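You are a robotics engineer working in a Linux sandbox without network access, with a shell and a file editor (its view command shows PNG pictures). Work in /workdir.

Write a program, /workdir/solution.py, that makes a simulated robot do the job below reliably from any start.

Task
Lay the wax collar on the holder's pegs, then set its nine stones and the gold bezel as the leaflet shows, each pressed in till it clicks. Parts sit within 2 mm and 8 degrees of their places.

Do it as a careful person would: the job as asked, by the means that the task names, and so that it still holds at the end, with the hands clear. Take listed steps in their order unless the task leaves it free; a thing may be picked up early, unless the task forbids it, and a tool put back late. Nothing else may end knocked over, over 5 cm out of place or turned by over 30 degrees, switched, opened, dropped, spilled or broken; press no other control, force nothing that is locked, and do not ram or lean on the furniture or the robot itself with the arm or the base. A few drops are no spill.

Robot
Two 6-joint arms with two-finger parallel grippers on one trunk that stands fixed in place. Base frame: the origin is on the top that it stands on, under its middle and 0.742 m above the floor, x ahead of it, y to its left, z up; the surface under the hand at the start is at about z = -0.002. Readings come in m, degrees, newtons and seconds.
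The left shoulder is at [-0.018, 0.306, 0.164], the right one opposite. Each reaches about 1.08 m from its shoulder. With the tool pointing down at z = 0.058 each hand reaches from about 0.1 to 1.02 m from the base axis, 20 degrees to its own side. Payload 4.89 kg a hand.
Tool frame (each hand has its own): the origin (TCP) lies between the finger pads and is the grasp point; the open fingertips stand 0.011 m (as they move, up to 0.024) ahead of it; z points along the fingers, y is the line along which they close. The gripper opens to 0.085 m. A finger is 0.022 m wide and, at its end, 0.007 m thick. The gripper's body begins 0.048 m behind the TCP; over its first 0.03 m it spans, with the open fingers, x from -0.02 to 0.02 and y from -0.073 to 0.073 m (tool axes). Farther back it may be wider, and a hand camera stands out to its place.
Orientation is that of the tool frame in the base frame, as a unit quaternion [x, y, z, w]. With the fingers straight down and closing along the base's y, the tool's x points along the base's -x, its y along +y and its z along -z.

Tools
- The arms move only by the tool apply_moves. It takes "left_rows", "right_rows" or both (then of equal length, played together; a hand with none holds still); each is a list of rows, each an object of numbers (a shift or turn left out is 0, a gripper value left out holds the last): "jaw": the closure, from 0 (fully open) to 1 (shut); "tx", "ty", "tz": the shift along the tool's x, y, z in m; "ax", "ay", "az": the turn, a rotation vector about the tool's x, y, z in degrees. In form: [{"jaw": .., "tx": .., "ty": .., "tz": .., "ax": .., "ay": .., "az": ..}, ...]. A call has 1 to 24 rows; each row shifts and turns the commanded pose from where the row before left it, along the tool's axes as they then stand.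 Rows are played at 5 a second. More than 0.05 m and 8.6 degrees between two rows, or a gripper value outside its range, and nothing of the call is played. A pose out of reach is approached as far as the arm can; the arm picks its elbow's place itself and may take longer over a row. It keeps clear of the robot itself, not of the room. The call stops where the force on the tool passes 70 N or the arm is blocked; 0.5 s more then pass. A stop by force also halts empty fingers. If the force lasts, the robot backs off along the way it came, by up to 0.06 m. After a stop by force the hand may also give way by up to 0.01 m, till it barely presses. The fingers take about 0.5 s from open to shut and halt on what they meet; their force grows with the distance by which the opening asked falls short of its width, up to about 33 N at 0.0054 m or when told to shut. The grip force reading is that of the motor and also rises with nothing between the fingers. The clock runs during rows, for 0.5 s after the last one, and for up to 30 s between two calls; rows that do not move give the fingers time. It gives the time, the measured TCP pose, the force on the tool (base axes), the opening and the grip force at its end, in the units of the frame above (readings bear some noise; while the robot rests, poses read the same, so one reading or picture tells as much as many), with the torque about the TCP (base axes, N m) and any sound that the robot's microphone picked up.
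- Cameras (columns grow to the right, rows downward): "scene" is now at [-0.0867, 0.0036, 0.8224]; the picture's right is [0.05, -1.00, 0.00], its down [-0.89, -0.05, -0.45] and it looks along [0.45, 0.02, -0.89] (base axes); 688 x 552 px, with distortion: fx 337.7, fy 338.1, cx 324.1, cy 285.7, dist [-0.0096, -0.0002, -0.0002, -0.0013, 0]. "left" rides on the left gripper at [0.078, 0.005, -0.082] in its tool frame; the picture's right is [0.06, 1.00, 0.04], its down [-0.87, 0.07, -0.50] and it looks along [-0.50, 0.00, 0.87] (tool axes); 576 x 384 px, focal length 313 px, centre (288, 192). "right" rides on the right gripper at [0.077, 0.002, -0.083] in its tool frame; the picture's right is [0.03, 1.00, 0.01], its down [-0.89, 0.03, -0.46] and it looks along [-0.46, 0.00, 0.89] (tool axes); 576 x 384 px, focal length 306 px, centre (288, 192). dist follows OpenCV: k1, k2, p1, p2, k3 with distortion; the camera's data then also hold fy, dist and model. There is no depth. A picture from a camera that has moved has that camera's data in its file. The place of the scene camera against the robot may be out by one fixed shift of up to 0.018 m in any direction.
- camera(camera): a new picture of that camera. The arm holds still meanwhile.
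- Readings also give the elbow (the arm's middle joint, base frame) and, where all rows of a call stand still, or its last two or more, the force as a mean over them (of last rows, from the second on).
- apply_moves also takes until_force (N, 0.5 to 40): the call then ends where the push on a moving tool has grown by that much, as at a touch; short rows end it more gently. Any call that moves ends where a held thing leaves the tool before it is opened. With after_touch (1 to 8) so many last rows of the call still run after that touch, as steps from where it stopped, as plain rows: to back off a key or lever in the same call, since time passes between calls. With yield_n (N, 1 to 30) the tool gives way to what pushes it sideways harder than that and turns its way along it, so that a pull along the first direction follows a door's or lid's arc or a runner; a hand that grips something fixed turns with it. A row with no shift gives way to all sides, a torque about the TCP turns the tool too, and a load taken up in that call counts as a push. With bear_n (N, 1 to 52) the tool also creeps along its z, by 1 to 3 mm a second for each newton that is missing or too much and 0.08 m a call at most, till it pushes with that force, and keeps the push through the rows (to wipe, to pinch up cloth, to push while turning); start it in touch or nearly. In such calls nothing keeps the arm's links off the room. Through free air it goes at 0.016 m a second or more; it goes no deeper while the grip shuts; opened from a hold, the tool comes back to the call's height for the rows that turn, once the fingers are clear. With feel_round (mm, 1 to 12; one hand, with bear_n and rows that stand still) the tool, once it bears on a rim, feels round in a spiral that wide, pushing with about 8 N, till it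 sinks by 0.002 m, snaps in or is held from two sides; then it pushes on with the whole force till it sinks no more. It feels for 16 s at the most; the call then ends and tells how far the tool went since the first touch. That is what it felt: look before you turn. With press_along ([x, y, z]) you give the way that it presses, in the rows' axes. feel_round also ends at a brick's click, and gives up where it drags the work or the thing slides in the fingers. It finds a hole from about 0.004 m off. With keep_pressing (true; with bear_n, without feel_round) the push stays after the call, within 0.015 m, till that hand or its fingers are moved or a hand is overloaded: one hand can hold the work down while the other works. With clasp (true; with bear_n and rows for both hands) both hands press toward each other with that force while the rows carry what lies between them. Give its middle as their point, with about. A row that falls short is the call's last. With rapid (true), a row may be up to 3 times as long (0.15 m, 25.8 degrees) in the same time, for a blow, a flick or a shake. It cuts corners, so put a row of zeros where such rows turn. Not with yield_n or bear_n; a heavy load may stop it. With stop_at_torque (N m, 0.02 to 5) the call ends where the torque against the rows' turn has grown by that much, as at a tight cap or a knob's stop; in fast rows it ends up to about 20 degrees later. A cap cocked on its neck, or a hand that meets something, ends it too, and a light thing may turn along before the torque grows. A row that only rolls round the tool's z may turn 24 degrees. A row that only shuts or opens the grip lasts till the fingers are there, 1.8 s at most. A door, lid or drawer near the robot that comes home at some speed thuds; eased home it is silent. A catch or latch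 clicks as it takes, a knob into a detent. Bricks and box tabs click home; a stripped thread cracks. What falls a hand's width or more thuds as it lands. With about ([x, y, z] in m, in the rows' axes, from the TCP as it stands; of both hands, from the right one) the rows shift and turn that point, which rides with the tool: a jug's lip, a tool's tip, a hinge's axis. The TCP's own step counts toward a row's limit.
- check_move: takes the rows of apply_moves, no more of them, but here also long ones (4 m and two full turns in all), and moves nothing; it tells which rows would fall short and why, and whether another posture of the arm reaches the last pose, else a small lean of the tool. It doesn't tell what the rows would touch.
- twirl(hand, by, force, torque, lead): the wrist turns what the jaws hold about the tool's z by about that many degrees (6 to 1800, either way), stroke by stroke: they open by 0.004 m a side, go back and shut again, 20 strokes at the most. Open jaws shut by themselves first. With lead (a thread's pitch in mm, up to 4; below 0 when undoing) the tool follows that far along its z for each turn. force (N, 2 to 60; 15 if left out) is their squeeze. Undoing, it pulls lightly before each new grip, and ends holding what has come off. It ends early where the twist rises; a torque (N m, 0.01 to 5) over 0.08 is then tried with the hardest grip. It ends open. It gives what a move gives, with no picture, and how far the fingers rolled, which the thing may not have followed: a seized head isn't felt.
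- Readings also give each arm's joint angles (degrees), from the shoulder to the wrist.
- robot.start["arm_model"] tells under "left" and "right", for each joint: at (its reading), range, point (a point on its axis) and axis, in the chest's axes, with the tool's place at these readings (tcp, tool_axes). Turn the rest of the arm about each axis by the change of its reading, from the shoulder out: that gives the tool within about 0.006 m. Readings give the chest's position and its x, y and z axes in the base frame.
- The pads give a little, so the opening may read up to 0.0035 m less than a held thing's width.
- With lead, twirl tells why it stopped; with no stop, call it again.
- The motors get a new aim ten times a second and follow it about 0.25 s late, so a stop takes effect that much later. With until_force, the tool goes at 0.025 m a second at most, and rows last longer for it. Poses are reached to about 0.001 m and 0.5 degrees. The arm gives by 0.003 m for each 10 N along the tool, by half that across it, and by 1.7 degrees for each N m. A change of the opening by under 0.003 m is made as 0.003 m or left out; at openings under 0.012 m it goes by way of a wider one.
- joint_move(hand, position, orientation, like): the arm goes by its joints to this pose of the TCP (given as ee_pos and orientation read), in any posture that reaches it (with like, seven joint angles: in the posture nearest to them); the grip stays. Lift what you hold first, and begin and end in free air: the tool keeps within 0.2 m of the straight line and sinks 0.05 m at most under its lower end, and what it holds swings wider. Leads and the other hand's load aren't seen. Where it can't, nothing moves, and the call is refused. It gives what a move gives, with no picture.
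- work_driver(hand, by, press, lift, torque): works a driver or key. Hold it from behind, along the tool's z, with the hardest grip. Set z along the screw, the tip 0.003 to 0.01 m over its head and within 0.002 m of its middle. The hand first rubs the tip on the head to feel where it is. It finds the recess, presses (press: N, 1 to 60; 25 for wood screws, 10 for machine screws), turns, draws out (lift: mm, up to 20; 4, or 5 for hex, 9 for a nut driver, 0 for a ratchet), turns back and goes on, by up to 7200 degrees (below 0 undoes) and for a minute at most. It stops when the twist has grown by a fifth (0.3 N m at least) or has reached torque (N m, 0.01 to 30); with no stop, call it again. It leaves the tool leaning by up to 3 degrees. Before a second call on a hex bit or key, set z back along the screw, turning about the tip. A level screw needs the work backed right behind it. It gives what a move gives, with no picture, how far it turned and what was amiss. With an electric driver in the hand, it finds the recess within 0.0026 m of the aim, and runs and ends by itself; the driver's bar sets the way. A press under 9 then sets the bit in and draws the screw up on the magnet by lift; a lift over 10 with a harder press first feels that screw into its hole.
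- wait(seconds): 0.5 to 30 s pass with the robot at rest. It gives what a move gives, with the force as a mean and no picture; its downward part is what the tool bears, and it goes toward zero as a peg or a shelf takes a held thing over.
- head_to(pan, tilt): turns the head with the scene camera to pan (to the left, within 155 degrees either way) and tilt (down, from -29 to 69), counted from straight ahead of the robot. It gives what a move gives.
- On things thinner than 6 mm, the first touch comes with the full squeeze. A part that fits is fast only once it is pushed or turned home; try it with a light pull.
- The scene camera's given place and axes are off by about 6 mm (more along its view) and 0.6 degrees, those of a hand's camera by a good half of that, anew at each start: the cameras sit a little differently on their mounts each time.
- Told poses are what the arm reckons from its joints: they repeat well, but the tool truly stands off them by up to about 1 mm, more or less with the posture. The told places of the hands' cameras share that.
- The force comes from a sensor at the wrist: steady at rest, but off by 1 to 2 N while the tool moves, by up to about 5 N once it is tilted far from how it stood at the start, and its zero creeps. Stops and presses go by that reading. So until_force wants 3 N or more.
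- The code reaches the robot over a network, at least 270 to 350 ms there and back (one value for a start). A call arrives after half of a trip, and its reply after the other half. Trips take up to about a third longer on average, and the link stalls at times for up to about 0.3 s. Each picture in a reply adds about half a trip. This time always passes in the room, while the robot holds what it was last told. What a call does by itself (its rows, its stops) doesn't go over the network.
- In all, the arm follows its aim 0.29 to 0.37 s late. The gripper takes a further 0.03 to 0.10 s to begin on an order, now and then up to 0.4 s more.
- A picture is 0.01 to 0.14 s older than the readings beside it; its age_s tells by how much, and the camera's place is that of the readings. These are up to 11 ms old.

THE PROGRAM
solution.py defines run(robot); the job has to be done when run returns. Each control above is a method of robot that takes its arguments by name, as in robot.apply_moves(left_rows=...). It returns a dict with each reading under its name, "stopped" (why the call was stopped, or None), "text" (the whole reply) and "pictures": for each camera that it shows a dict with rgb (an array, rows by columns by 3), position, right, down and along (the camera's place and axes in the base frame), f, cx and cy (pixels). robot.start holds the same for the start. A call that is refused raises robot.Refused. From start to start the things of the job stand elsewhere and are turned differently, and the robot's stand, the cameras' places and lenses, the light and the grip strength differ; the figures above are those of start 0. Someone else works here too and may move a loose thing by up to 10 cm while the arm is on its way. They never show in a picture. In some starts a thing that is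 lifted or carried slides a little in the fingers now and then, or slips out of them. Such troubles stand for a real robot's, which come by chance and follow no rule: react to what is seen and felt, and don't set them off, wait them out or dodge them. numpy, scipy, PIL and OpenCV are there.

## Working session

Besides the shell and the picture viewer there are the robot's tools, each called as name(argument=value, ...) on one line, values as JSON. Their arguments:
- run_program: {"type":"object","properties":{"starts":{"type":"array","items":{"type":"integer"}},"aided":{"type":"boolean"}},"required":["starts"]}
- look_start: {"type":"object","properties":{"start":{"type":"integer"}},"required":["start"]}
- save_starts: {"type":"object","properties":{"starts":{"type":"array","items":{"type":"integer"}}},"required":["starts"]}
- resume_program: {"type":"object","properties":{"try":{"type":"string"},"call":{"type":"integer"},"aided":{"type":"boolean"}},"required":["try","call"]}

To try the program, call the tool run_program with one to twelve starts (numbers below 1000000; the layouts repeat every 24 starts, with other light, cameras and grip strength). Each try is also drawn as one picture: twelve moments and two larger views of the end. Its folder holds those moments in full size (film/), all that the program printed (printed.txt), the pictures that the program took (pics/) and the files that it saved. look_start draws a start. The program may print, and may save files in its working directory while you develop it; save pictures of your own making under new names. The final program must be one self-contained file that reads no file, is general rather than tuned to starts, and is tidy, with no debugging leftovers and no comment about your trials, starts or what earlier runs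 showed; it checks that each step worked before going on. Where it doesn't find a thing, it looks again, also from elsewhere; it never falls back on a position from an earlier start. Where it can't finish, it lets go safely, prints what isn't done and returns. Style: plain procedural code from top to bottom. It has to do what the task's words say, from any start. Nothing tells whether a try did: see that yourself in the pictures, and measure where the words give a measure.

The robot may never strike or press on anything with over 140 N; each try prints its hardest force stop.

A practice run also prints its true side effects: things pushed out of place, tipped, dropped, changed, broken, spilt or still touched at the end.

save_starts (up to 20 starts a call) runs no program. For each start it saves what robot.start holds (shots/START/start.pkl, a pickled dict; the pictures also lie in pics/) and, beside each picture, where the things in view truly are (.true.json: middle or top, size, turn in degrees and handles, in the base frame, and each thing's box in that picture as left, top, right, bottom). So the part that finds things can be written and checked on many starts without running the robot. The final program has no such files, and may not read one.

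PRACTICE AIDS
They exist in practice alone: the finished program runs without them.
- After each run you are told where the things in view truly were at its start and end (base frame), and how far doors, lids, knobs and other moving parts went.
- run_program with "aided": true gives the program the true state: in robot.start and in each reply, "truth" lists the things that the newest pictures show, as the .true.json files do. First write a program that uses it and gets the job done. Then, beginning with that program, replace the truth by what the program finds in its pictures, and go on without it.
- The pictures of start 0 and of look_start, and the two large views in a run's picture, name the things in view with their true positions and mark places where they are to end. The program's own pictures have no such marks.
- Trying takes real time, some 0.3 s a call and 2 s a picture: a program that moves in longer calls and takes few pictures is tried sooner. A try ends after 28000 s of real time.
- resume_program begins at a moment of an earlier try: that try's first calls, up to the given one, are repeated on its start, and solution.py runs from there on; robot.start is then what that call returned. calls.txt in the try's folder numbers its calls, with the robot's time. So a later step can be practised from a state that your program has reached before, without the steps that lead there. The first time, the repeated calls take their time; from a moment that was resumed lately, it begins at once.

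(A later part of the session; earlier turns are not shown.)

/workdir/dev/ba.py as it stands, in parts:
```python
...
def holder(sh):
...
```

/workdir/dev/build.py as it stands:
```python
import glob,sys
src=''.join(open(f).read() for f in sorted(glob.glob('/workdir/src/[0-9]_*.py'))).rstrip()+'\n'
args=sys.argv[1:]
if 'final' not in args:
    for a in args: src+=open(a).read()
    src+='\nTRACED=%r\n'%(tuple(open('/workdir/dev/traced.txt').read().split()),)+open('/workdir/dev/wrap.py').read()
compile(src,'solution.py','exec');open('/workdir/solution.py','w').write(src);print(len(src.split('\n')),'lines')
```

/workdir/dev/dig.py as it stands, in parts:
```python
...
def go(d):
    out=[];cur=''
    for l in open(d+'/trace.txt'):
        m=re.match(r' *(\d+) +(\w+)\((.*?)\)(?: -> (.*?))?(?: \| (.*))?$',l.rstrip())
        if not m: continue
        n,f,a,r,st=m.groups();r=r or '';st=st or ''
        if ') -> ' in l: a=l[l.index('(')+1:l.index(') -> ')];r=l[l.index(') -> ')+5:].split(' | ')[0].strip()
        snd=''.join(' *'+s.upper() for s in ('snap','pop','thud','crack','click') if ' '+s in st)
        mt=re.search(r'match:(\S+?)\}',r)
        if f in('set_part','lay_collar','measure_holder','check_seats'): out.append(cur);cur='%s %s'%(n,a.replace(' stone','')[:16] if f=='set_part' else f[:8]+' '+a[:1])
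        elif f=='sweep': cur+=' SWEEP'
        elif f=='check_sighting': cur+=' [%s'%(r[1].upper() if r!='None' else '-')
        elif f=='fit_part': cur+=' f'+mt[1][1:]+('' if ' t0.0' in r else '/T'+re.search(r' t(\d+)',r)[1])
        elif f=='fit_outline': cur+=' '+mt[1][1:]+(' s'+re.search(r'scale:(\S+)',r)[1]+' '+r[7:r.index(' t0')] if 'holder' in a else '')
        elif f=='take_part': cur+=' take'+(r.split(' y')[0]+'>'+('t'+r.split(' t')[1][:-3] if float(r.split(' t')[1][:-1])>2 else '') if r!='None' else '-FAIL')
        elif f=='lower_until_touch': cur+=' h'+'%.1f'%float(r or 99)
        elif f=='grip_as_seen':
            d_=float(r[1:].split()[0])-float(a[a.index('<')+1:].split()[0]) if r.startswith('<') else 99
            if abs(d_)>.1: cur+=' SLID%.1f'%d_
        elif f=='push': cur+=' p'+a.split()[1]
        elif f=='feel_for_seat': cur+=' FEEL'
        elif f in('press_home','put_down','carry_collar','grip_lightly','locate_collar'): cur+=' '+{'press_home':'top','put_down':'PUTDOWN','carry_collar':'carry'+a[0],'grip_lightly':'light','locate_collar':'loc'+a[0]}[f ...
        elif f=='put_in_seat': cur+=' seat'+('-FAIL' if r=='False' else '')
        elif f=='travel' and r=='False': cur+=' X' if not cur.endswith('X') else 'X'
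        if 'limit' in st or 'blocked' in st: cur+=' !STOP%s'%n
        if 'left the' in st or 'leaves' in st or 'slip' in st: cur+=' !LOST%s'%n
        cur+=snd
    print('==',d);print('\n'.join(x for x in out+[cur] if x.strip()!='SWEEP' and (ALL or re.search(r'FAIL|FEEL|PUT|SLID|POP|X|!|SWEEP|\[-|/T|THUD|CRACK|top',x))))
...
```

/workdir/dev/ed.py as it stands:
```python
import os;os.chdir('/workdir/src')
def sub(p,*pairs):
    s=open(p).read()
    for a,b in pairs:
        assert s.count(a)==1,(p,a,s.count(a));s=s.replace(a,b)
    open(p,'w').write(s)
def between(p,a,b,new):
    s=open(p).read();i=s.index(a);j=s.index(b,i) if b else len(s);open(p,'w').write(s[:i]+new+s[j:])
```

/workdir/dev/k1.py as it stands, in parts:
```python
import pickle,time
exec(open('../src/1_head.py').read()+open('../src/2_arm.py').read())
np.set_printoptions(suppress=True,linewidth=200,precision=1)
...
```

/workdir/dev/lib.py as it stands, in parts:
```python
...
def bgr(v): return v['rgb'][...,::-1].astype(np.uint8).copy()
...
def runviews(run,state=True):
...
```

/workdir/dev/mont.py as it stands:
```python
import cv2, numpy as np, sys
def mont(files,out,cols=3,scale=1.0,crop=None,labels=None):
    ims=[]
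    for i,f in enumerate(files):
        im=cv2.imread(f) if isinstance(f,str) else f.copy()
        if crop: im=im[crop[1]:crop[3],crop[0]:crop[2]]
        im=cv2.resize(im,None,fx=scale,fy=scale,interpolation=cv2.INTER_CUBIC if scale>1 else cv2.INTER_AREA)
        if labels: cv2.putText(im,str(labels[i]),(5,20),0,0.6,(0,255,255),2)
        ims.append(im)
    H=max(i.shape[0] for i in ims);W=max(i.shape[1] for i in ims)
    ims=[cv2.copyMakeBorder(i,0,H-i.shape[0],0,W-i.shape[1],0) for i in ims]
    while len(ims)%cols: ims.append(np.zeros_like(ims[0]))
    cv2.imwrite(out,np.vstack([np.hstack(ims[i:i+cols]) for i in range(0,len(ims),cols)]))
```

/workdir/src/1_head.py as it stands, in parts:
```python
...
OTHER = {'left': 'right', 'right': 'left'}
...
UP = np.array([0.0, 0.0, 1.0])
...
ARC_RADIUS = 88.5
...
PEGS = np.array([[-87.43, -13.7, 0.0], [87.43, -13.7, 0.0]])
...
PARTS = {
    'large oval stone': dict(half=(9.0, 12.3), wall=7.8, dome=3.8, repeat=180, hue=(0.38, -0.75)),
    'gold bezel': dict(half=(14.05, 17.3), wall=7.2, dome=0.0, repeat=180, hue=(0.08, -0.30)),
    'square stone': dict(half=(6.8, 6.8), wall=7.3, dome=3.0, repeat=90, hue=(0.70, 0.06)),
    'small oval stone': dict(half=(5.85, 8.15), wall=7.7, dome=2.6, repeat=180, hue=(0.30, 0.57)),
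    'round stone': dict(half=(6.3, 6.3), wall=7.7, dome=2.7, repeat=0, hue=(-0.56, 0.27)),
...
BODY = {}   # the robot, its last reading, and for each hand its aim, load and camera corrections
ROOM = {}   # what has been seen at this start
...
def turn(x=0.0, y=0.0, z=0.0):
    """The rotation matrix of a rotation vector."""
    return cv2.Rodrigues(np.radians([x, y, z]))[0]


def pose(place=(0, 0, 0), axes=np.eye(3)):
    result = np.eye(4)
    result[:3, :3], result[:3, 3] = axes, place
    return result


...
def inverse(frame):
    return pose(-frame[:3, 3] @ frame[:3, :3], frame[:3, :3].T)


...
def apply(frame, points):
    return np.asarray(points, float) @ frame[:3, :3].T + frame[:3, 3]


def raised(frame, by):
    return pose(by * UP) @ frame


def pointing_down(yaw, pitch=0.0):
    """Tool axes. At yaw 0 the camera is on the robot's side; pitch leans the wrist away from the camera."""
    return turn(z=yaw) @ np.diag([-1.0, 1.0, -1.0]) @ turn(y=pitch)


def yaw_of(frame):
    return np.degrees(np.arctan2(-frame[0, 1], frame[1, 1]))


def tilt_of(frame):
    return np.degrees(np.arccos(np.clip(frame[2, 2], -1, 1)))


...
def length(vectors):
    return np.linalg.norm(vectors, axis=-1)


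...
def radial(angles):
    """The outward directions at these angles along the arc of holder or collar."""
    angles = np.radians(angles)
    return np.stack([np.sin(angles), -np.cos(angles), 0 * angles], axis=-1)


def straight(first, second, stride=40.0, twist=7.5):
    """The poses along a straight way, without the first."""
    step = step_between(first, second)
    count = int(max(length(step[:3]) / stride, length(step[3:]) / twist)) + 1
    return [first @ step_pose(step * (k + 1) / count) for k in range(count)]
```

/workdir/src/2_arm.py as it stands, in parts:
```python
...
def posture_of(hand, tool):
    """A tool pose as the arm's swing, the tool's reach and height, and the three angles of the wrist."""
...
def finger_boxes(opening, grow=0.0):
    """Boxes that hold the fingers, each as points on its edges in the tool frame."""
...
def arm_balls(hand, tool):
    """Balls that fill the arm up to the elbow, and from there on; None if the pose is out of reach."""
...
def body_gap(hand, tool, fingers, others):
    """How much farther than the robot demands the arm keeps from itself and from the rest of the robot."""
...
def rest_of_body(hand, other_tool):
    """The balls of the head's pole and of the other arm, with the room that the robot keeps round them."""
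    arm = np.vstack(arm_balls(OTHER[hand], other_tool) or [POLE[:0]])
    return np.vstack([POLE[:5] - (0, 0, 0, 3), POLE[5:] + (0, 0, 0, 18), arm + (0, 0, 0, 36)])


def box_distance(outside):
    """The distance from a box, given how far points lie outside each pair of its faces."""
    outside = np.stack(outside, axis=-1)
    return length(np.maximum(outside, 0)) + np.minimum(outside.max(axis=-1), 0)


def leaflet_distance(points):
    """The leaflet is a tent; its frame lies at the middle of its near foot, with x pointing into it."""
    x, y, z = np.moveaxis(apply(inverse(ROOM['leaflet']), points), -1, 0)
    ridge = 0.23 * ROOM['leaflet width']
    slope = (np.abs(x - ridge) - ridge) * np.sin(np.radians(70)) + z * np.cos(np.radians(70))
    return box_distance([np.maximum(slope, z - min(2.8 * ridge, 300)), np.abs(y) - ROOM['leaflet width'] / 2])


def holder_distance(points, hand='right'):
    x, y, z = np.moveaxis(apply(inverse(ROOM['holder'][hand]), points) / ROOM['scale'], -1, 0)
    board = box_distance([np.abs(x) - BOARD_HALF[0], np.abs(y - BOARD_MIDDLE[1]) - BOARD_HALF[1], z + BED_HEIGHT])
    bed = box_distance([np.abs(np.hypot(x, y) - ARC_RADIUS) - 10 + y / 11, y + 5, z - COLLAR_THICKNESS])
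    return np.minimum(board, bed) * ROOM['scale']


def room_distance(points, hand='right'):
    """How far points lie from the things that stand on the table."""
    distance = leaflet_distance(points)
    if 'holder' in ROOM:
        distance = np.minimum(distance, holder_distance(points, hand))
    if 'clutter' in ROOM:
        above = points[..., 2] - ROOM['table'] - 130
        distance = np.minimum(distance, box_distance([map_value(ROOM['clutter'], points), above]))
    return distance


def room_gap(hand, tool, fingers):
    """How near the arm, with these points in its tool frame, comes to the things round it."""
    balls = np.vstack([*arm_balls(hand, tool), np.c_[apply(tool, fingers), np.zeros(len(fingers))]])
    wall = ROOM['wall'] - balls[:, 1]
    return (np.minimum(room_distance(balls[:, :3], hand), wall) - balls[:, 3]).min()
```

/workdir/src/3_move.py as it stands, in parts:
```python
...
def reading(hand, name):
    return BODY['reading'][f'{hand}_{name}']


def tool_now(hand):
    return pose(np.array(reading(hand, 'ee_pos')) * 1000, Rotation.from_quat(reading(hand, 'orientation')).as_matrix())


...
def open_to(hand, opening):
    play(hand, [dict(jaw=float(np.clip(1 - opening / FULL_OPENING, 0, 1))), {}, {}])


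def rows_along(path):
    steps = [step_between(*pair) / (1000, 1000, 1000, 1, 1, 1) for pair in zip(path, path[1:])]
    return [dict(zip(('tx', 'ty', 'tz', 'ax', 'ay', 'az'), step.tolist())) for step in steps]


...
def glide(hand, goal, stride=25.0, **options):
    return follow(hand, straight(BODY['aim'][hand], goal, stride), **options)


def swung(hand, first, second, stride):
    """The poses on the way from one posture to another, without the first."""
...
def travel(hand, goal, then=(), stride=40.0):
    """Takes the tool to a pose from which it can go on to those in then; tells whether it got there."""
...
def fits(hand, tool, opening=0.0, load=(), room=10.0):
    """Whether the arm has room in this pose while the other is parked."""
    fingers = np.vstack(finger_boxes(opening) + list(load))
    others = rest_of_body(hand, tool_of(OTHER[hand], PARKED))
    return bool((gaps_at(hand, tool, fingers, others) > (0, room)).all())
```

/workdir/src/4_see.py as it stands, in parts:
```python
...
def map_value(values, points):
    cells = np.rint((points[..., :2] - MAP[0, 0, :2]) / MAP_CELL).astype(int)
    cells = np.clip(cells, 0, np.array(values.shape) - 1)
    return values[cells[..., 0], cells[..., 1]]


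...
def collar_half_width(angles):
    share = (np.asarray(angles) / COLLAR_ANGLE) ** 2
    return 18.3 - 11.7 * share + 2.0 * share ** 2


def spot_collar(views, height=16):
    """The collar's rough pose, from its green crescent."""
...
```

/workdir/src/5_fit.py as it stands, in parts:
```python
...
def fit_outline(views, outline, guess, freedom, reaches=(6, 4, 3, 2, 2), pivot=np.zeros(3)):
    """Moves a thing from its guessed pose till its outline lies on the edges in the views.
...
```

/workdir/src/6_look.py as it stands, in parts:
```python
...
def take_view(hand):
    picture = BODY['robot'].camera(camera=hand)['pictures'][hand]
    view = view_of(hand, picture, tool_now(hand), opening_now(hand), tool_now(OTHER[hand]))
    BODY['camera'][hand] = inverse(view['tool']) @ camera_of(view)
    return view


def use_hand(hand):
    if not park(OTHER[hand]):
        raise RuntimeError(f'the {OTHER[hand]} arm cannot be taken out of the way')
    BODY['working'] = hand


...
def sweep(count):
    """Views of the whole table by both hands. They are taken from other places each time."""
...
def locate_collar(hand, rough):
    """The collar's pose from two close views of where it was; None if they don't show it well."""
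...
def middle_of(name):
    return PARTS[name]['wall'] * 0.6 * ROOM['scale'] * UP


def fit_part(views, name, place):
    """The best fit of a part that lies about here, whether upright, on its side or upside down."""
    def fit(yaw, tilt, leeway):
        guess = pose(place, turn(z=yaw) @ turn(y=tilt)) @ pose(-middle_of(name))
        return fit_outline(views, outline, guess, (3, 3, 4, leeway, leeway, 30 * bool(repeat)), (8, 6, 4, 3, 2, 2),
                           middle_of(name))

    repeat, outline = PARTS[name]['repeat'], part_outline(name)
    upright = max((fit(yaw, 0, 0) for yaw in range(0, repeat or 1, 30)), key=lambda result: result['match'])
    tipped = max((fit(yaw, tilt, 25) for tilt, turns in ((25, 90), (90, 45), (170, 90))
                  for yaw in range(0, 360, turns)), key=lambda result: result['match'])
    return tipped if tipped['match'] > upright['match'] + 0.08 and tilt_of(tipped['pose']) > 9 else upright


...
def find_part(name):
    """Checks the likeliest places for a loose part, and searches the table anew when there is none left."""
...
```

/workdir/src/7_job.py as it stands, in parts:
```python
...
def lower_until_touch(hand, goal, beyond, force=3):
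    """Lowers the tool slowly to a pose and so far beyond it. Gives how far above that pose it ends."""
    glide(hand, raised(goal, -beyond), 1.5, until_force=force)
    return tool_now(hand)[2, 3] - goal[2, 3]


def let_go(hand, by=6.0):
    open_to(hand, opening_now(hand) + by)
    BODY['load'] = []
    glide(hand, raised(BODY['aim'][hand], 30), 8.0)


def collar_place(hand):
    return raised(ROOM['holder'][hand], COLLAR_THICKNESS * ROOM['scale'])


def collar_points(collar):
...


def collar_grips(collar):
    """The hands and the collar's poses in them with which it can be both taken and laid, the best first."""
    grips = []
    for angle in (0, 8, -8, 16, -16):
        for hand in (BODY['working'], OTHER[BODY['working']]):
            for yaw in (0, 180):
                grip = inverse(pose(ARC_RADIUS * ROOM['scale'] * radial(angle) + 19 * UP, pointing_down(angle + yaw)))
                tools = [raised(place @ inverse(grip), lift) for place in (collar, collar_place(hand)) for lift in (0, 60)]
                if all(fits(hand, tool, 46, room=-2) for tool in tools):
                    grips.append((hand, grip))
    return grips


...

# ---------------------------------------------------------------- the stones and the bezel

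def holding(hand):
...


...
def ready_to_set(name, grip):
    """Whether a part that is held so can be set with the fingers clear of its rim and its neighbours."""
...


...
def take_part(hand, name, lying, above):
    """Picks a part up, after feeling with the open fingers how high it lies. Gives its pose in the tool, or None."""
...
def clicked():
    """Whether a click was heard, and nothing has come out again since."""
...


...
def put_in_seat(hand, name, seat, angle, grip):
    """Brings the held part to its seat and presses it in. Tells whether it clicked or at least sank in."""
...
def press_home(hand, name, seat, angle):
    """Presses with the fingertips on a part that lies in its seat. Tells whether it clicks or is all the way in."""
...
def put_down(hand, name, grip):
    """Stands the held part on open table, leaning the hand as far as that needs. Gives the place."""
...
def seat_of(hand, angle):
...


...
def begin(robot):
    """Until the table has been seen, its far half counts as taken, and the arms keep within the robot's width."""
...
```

```bash
cd /workdir/dev; grep -h -A9 "carry_collar" ../runs/024_start{0,1,9}/trace.txt | grep "until_force\|open_to" | cut -c1-190; cat > x1.py <<'E'
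def run(robot):
    begin(robot); h = 'right'
    use_hand(h); open_to(h, 46); travel(h, pose((260, 100, 130), pointing_down(60)))
    C = pose((305.7, 413.9, 16.3), turn(z=-119.6))
    for a in (-16, -8, 0, 8, 16, 24):
        out = []
        for lean in (0, 1, 2, 3, 4):
            T = C @ pose(91 * radial(a), turn(z=a) @ turn(x=-lean)) @ pose(19 * UP, pointing_down(180))
            U = raised(T, 50)
            path = swung(h, posture_of(h, BODY['aim'][h]), posture_of(h, U), 50) + straight(U, raised(T, -3), 10)
            t = robot.check_move(right_rows=rows_along([BODY['aim'][h]] + path))['text']
            out.append('%.1f %.0f %s' % (posture_of(h, T)[0], body_gap(h, T, np.vstack(finger_boxes(46)), rest_of_body(h, tool_now('left'))), 'ok' if 'every' in t else t[t.index('(row'):t.index(' m and')].replace('the arm would meet the ', '')))
        print(a, len(path), out)
E
python build.py x1.py
```

```text
  81   open_to(right 44.29) -> None | <183.5 225.5 120.0 y162.7 t2.9> F[0.5, -0.5, -0.2] op44.0 g0.0  
  87    glide(right <162.8 218.7 32.4 y-86.6 t0.7> 1.50 until_force=3) -> False | <162.8 218.0 34.0 y-86.6 t0.7> F[-0.4, -1.5, 3.4] op44.0 g0.4  d): the force on the tool changed by as much 
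  88    open_to(right 37.79) -> None | <162.8 217.9 34.8 y-86.6 t0.6> F[-0.6, 0.5, 2.0] op37.9 g0.7  
  89    open_to(right 42.29) -> None | <162.8 218.0 34.3 y-86.6 t0.6> F[-0.1, -1.0, 1.9] op42.4 g0.3  
  82   open_to(right 44.41) -> None | <202.2 401.6 133.1 y-152.0 t2.9> F[0.7, -0.7, 0.3] op44.4 g0.0  
  87    glide(right <208.3 396.2 31.5 y136.2 t0.5> 1.50 until_force=3) -> False | <208.3 396.5 33.4 y136.2 t0.5> F[1.1, -0.3, 0.3] op44.4 g0.6  d): the force on the tool changed by as much a
  88    open_to(right 37.91) -> None | <208.1 396.5 33.9 y136.2 t0.5> F[0.2, -0.8, 2.1] op38.4 g0.1  
  89    open_to(right 42.41) -> None | <208.5 396.3 33.4 y136.2 t0.5> F[1.0, -1.0, 2.0] op42.4 g0.2  
  81   open_to(right 45.30) -> None | <304.1 -254.2 138.2 y165.8 t3.0> F[0.5, 0.0, 0.8] op45.3 g0.1  
  86    glide(right <379.9 -250.3 28.3 y97.1 t0.3> 1.50 until_force=3) -> False | <380.1 -250.5 28.8 y97.3 t0.3> F[-0.2, -0.4, 1.0] op45.3 g0.0  d): the force on the tool changed by as much 
  87    open_to(right 38.80) -> None | <380.2 -250.2 30.0 y97.3 t0.4> F[-1.0, -0.5, 7.2] op39.1 g0.6  
  88    open_to(right 43.30) -> None | <380.1 -250.4 29.4 y97.3 t0.3> F[0.1, 0.1, 2.6] op43.1 g0.3  
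1400 lines
```

run_program(starts=[2], aided=true)

```text
start 2: the program ran to its end; ended at 29 s after 37 calls; force stops 0; side effects: none; picture: runs/026_start2/film.png
truly, at the start (base frame, m): wax collar model middle [0.255, 0.443, 0.016], turned -120.0 degrees; large oval stone middle [0.443, 0.055, 0.005], turned 143.0 degrees; square stone middle [0.16, 0.199, 0.004], turned 8.0 degrees; square stone middle [0.1, -0.252, 0.004], turned -35.0 degrees; small oval stone middle [0.173, -0.007, 0.004], turned 6.0 degrees; small oval stone middle [0.173, -0.139, 0.004], turned 109.0 degrees; round stone middle [0.332, -0.011, 0.004], turned 166.0 degrees; round stone middle [0.267, -0.254, 0.004], turned 88.0 degrees; small round stone middle [0.416, -0.161, 0.004], turned -95.0 degrees; small round stone middle [0.317, -0.061, 0.01], turned 40.0 degrees; beaded bezel middle [0.109, 0.048, 0.003], turned 120.0 degrees; leaflet middle [0.584, 0.214, 0.135], turned -88.0 degrees; stone paper carton middle [0.598, 0.648, 0.034], turned -128.0 degrees; model rest middle [0.246, 0.443, 0.006], turned -102.0 degrees; shellac jar middle [0.622, -0.339, 0.047], turned -152.0 degrees; stone sorting board middle [0.312, -0.139, 0.002], turned -97.0 degrees
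truly, at the end (base frame, m): wax collar model middle [0.255, 0.443, 0.016], turned -120.0 degrees; large oval stone middle [0.443, 0.055, 0.005], turned 143.0 degrees; square stone middle [0.16, 0.199, 0.004], turned 8.0 degrees; square stone middle [0.1, -0.252, 0.004], turned -35.0 degrees; small oval stone middle [0.173, -0.139, 0.004], turned 109.0 degrees; round stone middle [0.332, -0.011, 0.004], turned 166.0 degrees; round stone middle [0.267, -0.254, 0.004], turned 88.0 degrees; beaded bezel middle [0.109, 0.048, 0.003], turned 120.0 degrees; stone sorting board middle [0.312, -0.139, 0.002], turned -97.0 degrees; leaflet middle [0.584, 0.214, 0.135], turned -88.0 degrees; model rest middle [0.246, 0.443, 0.006], turned -102.0 degrees
-16 16 ["70.2 -inf (row 9: robot's body; short by 0.027", "69.9 -8 (row 9: robot's body; short by 0.023", "69.6 -4 (row 9: robot's body; short by 0.018", "69.4 -2 (row 9: robot's body; short by 0.014", "69.1 0 (row 10: robot's body; short by 0.01"]
-8 15 ["70.5 -10 (row 9: robot's body; short by 0.024", "70.2 -7 (row 9: robot's body; short by 0.019", "69.9 -4 (row 9: robot's body; short by 0.015", "69.6 -2 (row 9: robot's body; short by 0.01", "69.3 0 (row 9: robot's body; short by 0.006"]
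0 15 ["70.7 -10 (row 9: robot's body; short by 0.018", "70.4 -8 (row 9: robot's body; short by 0.014", "70.1 -6 (row 9: robot's body; short by 0.009", "69.8 -3 (row 9: robot's body; short by 0.005", "69.5 -1 (row 13: robot's body; short by 0.009"]
8 15 ["70.7 -8 (row 9: robot's body; short by 0.009", "70.4 -6 (row 9: robot's body; short by 0.007", "70.1 -4 (row 12: robot's body; short by 0.009", "69.8 -2 (row 13: robot's body; short by 0.007", '69.5 -0 ok']
16 15 ["70.7 -8 (row 10: robot's body; short by 0.007", "70.4 -7 (row 14: robot's body; short by 0.009", "70.1 -6 (row 15: robot's body; short by 0.009", '69.8 -5 ok', '69.5 -5 ok']
24 14 ["70.6 -9 (row 13: robot's body; short by 0.008", "70.3 -8 (row 13: robot's body; short by 0.006", "70.0 -7 (row 13: robot's body; short by 0.003", "69.7 -6 (row 14: robot's body; short by 0.008", "69.4 -5 (row 14: robot's body; short by 0.003"]
calls 38 pictures 0 snaps 0 clock 17.1 cpu 0
```

```bash
cd /workdir/dev; python - <<'E'
from lib import *
ims=[]
for r,k in (('024_start2',20),('024_start1',22),('024_start0',22),('024_start9',22)):
    ims.append(bgr(runviews(r)[k]))
mont(ims,'../view/a.png',2,1.3)
E
```

```text
(no output)
```

View /workdir/view/a.png

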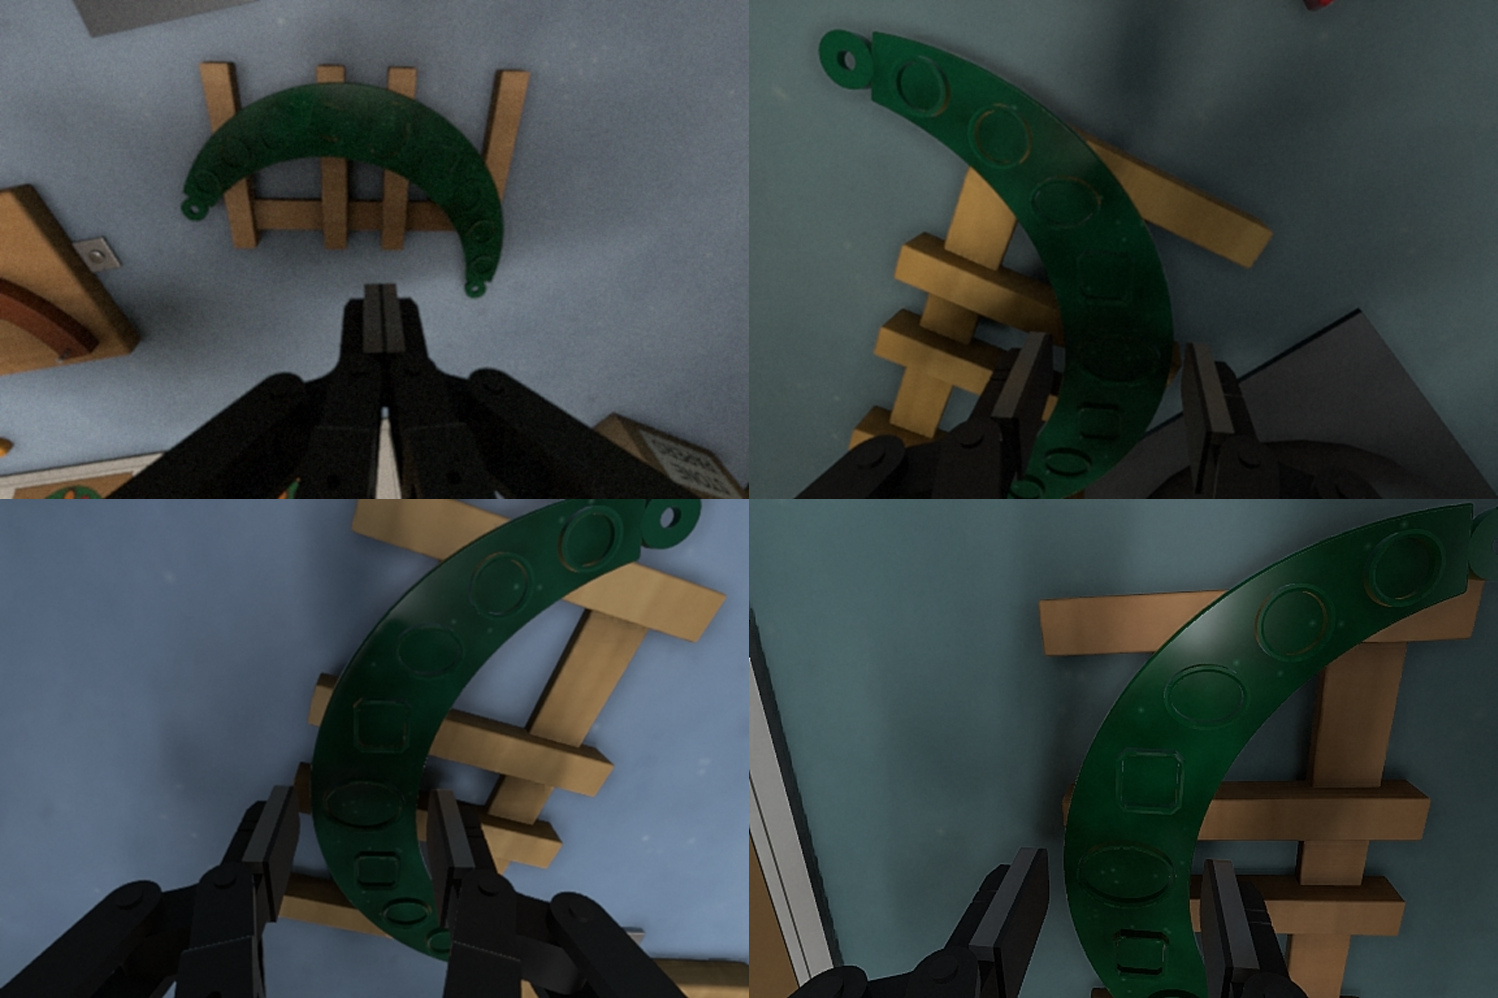

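```bash
cd /workdir/dev; python - <<'E'
from ed import *
between('2_arm.py','def room_distance',None,'''def room_gap(hand, tool, fingers):
    """How near the arm, with these points in its tool frame, comes to the things round it."""
    upper, lower = arm_balls(hand, tool)
    balls = np.vstack([upper, lower, np.c_[apply(tool, fingers), np.zeros(len(fingers))]])
    points = balls[:, :3]
    distances = [leaflet_distance(points), ROOM['wall'] - points[:, 1]]
    if 'clutter' in ROOM:
        clutter = box_distance([map_value(ROOM['clutter'], points), points[:, 2] - ROOM['table'] - 130])
        clutter[:len(upper)] = np.inf
        distances += [clutter, holder_distance(points, hand)]
    return (np.min(distances, axis=0) - balls[:, 3]).min()


''')
between('7_job.py','def collar_grips','# ---------------------------------------------------------------- the stones','''def collar_moves(collar):
    """Yields ways to move the collar, the best first: the hand, the collar's pose in it, its width there, its goal.

    It is carried by its middle. Where no hand gets at that, it is first drawn a little away from the robot.
    """
    for angle in sorted(range(-64, 65, 8), key=abs):
        width = (2 * collar_half_width(abs(angle) - 5) + 1.7) * ROOM['scale']
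        for hand in (BODY['working'], OTHER[BODY['working']]):
            place = collar_place(hand) if abs(angle) < 20 else pose((25, 0, 0)) @ collar
            for yaw in (angle, angle + 180):
                grip = inverse(pose((ARC_RADIUS - 0.5) * ROOM['scale'] * radial(angle) + 19 * UP, pointing_down(yaw)))
                tools = [raised(end @ inverse(grip), lift) for end in (collar, place) for lift in (0, 60)]
                if all(fits(hand, tool, width + 8, room=-2) for tool in tools):
                    yield hand, grip, width, place


def grip_lightly(hand, width):
    """Closes the fingers a little further each time till they just bear, since a firm grip dents the wax."""
    for squeeze in np.arange(0.0, 2.6, 0.25):
        open_to(hand, width - squeeze)
        if reading(hand, 'gripper_force') > 1.2:
            return True
        open_to(hand, width + 4)
    return False


def take_collar(hand, collar, grip, width):
    """From just above it, makes sure that the collar is still there and grips it. Tells whether it is held."""
    goal = collar @ inverse(grip)
    if not glide(hand, raised(goal, 8), 8.0):
        return False
    fit = fit_outline([take_view(hand)], collar_outline, collar, (0.5, 0.5, 0.5, 0.2, 0.2, 0.2), (4, 3, 2, 2))
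    if fit['match'] < 0.35 or lower_until_touch(hand, goal, 2) > 2.5:
        return False
    glide(hand, raised(BODY['aim'][hand], 1))
    return grip_lightly(hand, width)


def carry_collar(hand, grip):
    """Lowers the held collar over the pegs. Gives the pose in which it is likely to lie now."""
    pivot = inverse(grip)[:3, 3] * (1, 1, 0)
    BODY['load'] = collar_points(grip)
    glide(hand, raised(BODY['aim'][hand], 16), 3.0)
    for _ in range(4):
        arrived = travel(hand, raised(collar_place(hand) @ inverse(grip), 20), stride=20.0)
        fit = fit_outline([take_view(hand)], collar_outline, tool_now(hand) @ grip, (0.6, 0.6, 0.4, 2, 2, 1), pivot=pivot)
        if reading(hand, 'gripper_force') < 0.6 and fit['match'] < 0.4:
            break
        if arrived:
            if fit['match'] > 0.4:
                grip = inverse(tool_now(hand)) @ fit['pose']
            goal = collar_place(hand) @ inverse(grip)
            glide(hand, raised(goal, 14), 5.0)
            lower_until_touch(hand, goal, 0.5)
            break
    else:
        lower_until_touch(hand, BODY['aim'][hand], tool_now(hand)[2, 3] - ROOM['table'])
    collar = tool_now(hand) @ grip
    return pose(np.minimum(collar[:3, 3], (np.inf, np.inf, collar_place(hand)[2, 3])), turn(z=yaw_of(collar)))


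def move_collar(collar):
    """Moves the collar in the first way that the robot can. Gives the pose in which it is likely to lie now."""
    for hand, grip, width, place in collar_moves(collar):
        use_hand(hand)
        open_to(hand, width + 7)
        goal = collar @ inverse(grip)
        if travel(hand, raised(goal, 25), [raised(goal, -2)]):
            if take_collar(hand, collar, grip, width):
                grip = inverse(tool_now(hand)) @ collar
                if np.allclose(place, collar_place(hand)):
                    collar = carry_collar(hand, grip)
                else:
                    glide(hand, place @ inverse(grip), 2.0, until_force=5)
                    collar = tool_now(hand) @ grip
            let_go(hand, 8.0)
            break
    return collar


def lay_collar(rough):
    """Lays the collar on the pegs, again if a look shows that it doesn't sit. Gives its pose on the holder."""
    for attempt in range(12):
        hand = next(collar_moves(rough), [BODY['working']])[0]
        collar = locate_collar(hand, rough)
        if collar is None:
            spotted = spot_collar(sweep(attempt))
            rough = rough if spotted is None else spotted
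            continue
        marks = np.vstack([PEGS, ARC_RADIUS * radial(0)]) * ROOM['scale']
        off = inverse(collar_place(hand)) @ collar
        if length(apply(off, marks) - marks).max() < 1.6:
            return pose(off[:3, 3] * (1, 1, 0), turn(z=yaw_of(off)))
        rough = move_collar(collar)
    raise RuntimeError('the collar does not sit on the pegs')


''')
sub('6_look.py',("for tilt, turns in ((25, 90), (90, 45), (170, 90))","for tilt, turns in ((25, 90), (90, 45))"),
("and tilt_of(tipped['pose']) > 9 else","and 9 < tilt_of(tipped['pose']) < 150 else"))
E
sed -i 's/carry_collar/carry_collar take_collar/' traced.txt; sed -i "s/'carry_collar','grip_lightly'/'carry_collar','take_collar','grip_lightly'/; s/'grip_lightly':'light'/'grip_lightly':'light','take_collar':'take'+a[0]/" dig.py
cat > b1.py <<'E'
import lib
from lib import *
import re
D=[]
for s in (0,1,9,20):
    V=runviews(f'024_start{s}');line=[l for l in open(f'../runs/024_start{s}/trace.txt') if 'fit_part' in l and 'bezel' in l][0]
    m=re.match(r' *(\d+) +fit_part\(\((view view)\) ([a-z ]+) (\[.*?\])\)',line);n,name,place=int(m[1]),m[3],np.array(eval(m[4]));W=[v for v in V if v['n']<n][-2:]
    for wall in (7.2,7.6,8.0,8.4):
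        PARTS[name]['wall']=wall;f=fit_part(W,name,place);print(s,wall,f['pose'][:3,3],'%.1f %.2f'%(yaw_of(f['pose']),f['match']),end=' | ')
    print(ROOM['table'].round(1),[(t['size'],t['foot_top_z'],t['yaw']) for t in W[0]['truth'] if 'bezel' in t['name']])
E
python b1.py; grep -h -B3 -A12 "take_part(.*bezel" ../runs/024_start9/trace.txt | grep "glide\|fit_\|open_to" | cut -c1-150
```

```text
0 7.2 [ 564.25 -301.33   -1.44] 96.4 0.87 | 0 7.6 [ 564.23 -301.46   -1.83] 95.5 0.86 | 0 8.0 [ 564.16 -301.59   -2.31] 94.5 0.83 | 0 8.4 [ 564.12 -301.66   -2.64] 94.2 0.80 | -1.3 [([0.028, 0.035, 0.007], [-0.002, 0.006], 96.0)]
1 7.2 [ 403.13 -355.78   -1.23] 56.3 0.80 | 1 7.6 [ 403.11 -355.62   -1.72] 56.5 0.80 | 1 8.0 [ 403.13 -355.52   -2.06] 56.7 0.78 | 1 8.4 [ 403.16 -355.46   -2.3 ] 57.2 0.74 | -2.1 [([0.028, 0.035, 0.007], [-0.002, 0.005], -123.0)]
9 7.2 [ 460.52 -439.5    -3.99] -14.1 0.86 | 9 7.6 [ 460.62 -439.56   -4.35] -13.6 0.86 | 9 8.0 [ 460.75 -439.61   -4.83] -13.3 0.83 | 9 8.4 [ 460.83 -439.62   -5.18] 166.5 0.81 | -5.2 [([0.029, 0.036, 0.008], [-0.006, 0.002], 167.0)]
20 7.2 [431.29  40.69  -8.83] -44.1 0.80 | 20 7.6 [431.42  40.56  -8.88] 134.6 0.81 | 20 8.0 [431.26  40.42  -9.79] -45.5 0.80 | 20 8.4 [431.3   40.07 -10.38] 133.7 0.80 | -9.8 [([0.03, 0.037, 0.008], [-0.01, -0.002], 134.0)]
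 152   fit_part((view view) gold bezel [461.0, -440.0, 2.27]) -> {pose:<460.5 -439.5 -4.0 y-14.1 t0.0> scale:1.03 match:0.86}
 152   open_to(right 42.50) -> None | <468.6 -433.2 104.7 y-0.0 t24.7> F[-1.4, -1.2, 2.1] op42.8 g0.0  
 156   fit_outline((view) outline <460.5 -439.5 -4.0 y-14.1 t0.0>) -> {pose:<460.1 -439.4 -4.2 y-13.7 t0.0> scale:1.03 match:0.86}
 156   glide(right <460.1 -439.4 31.8 y-13.7 t0.0> 8.00) -> True | <460.3 -438.7 31.7 y-13.7 t0.2> F[0.4, -0.2, 0.3] op42.8 g0.1  
 157    glide(right <460.1 -439.4 14.8 y-13.7 t0.0> 1.50 until_force=3) -> False | <460.5 -438.9 16.5 y-13.7 t0.1> F[-0.1, 0.2, 1.1] op42.8 g0.2  nd):
 158   glide(right <460.1 -439.4 21.9 y-13.7 t0.0> 5.00) -> True | <460.1 -438.8 21.4 y-13.7 t0.2> F[0.0, 0.0, 0.1] op42.8 g0.1  
 159   open_to(right 0) -> None | <460.1 -438.8 21.4 y-13.7 t0.2> F[0.0, 0.0, 0.3] op35.7 g72.1  
 160   glide(right <460.1 -439.1 46.7 y-13.7 t0.0> 8.00) -> True | <460.4 -439.0 46.8 y-13.7 t0.2> F[0.2, -0.3, -0.7] op35.7 g72.1  
```

```bash
cd /workdir/dev; sed -i 's/wall=7.2, dome=0.0/wall=7.7, dome=0.0/' ../src/1_head.py; cat > x3.py <<'E'
_set_part = set_part
def true_tilt(view, place):
    t = min(BODY['robot'].log[[i for i, l in enumerate(BODY['robot'].log) if l[0] == 'camera'][-1]][2]['truth'], key=lambda t: length(np.array(t['centre']) * 1e3 - place))
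    return t['tilt']
def set_part(name, angle):
    if abs(BODY['robot'].start['left_ee_pos'][1] + 0.0285) > 0.002 or abs(BODY['robot'].start['left_ee_pos'][0] - 0.474) > 0.002: return _set_part(name, angle)
    if angle < 0: return True
    for k in range(4):
        hand, lying, above = find_part(name)
        mid = apply(lying, middle_of(name)); tt = true_tilt(above, mid)
        print(name, len(BODY['robot'].log), 'true tilt', tt, 'seen %.0f z %.1f' % (tilt_of(lying), lying[2, 3]))
        if tt > 150 or k == 3: break
        lie = lying @ pose(middle_of(name), turn(y=175 if tt < 30 else 180)) @ pose(-middle_of(name))
        grip = take_part(hand, name, lie, above)
        ROOM['sightings'][name].append((9.0, put_down(hand, name, grip) if grip is not None else mid))
    grip = take_part(hand, name, lying, above)
    if grip is not None:
        if ready_to_set(name, grip) and put_in_seat(hand, name, seat_of(hand, angle), angle, grip):
            let_go(hand, 5.0); clicked() or press_home(hand, name, seat_of(hand, angle), angle)
        elif holding(hand): put_down(hand, name, grip)
    return True
E
python build.py x3.py
```

```text
1424 lines
```

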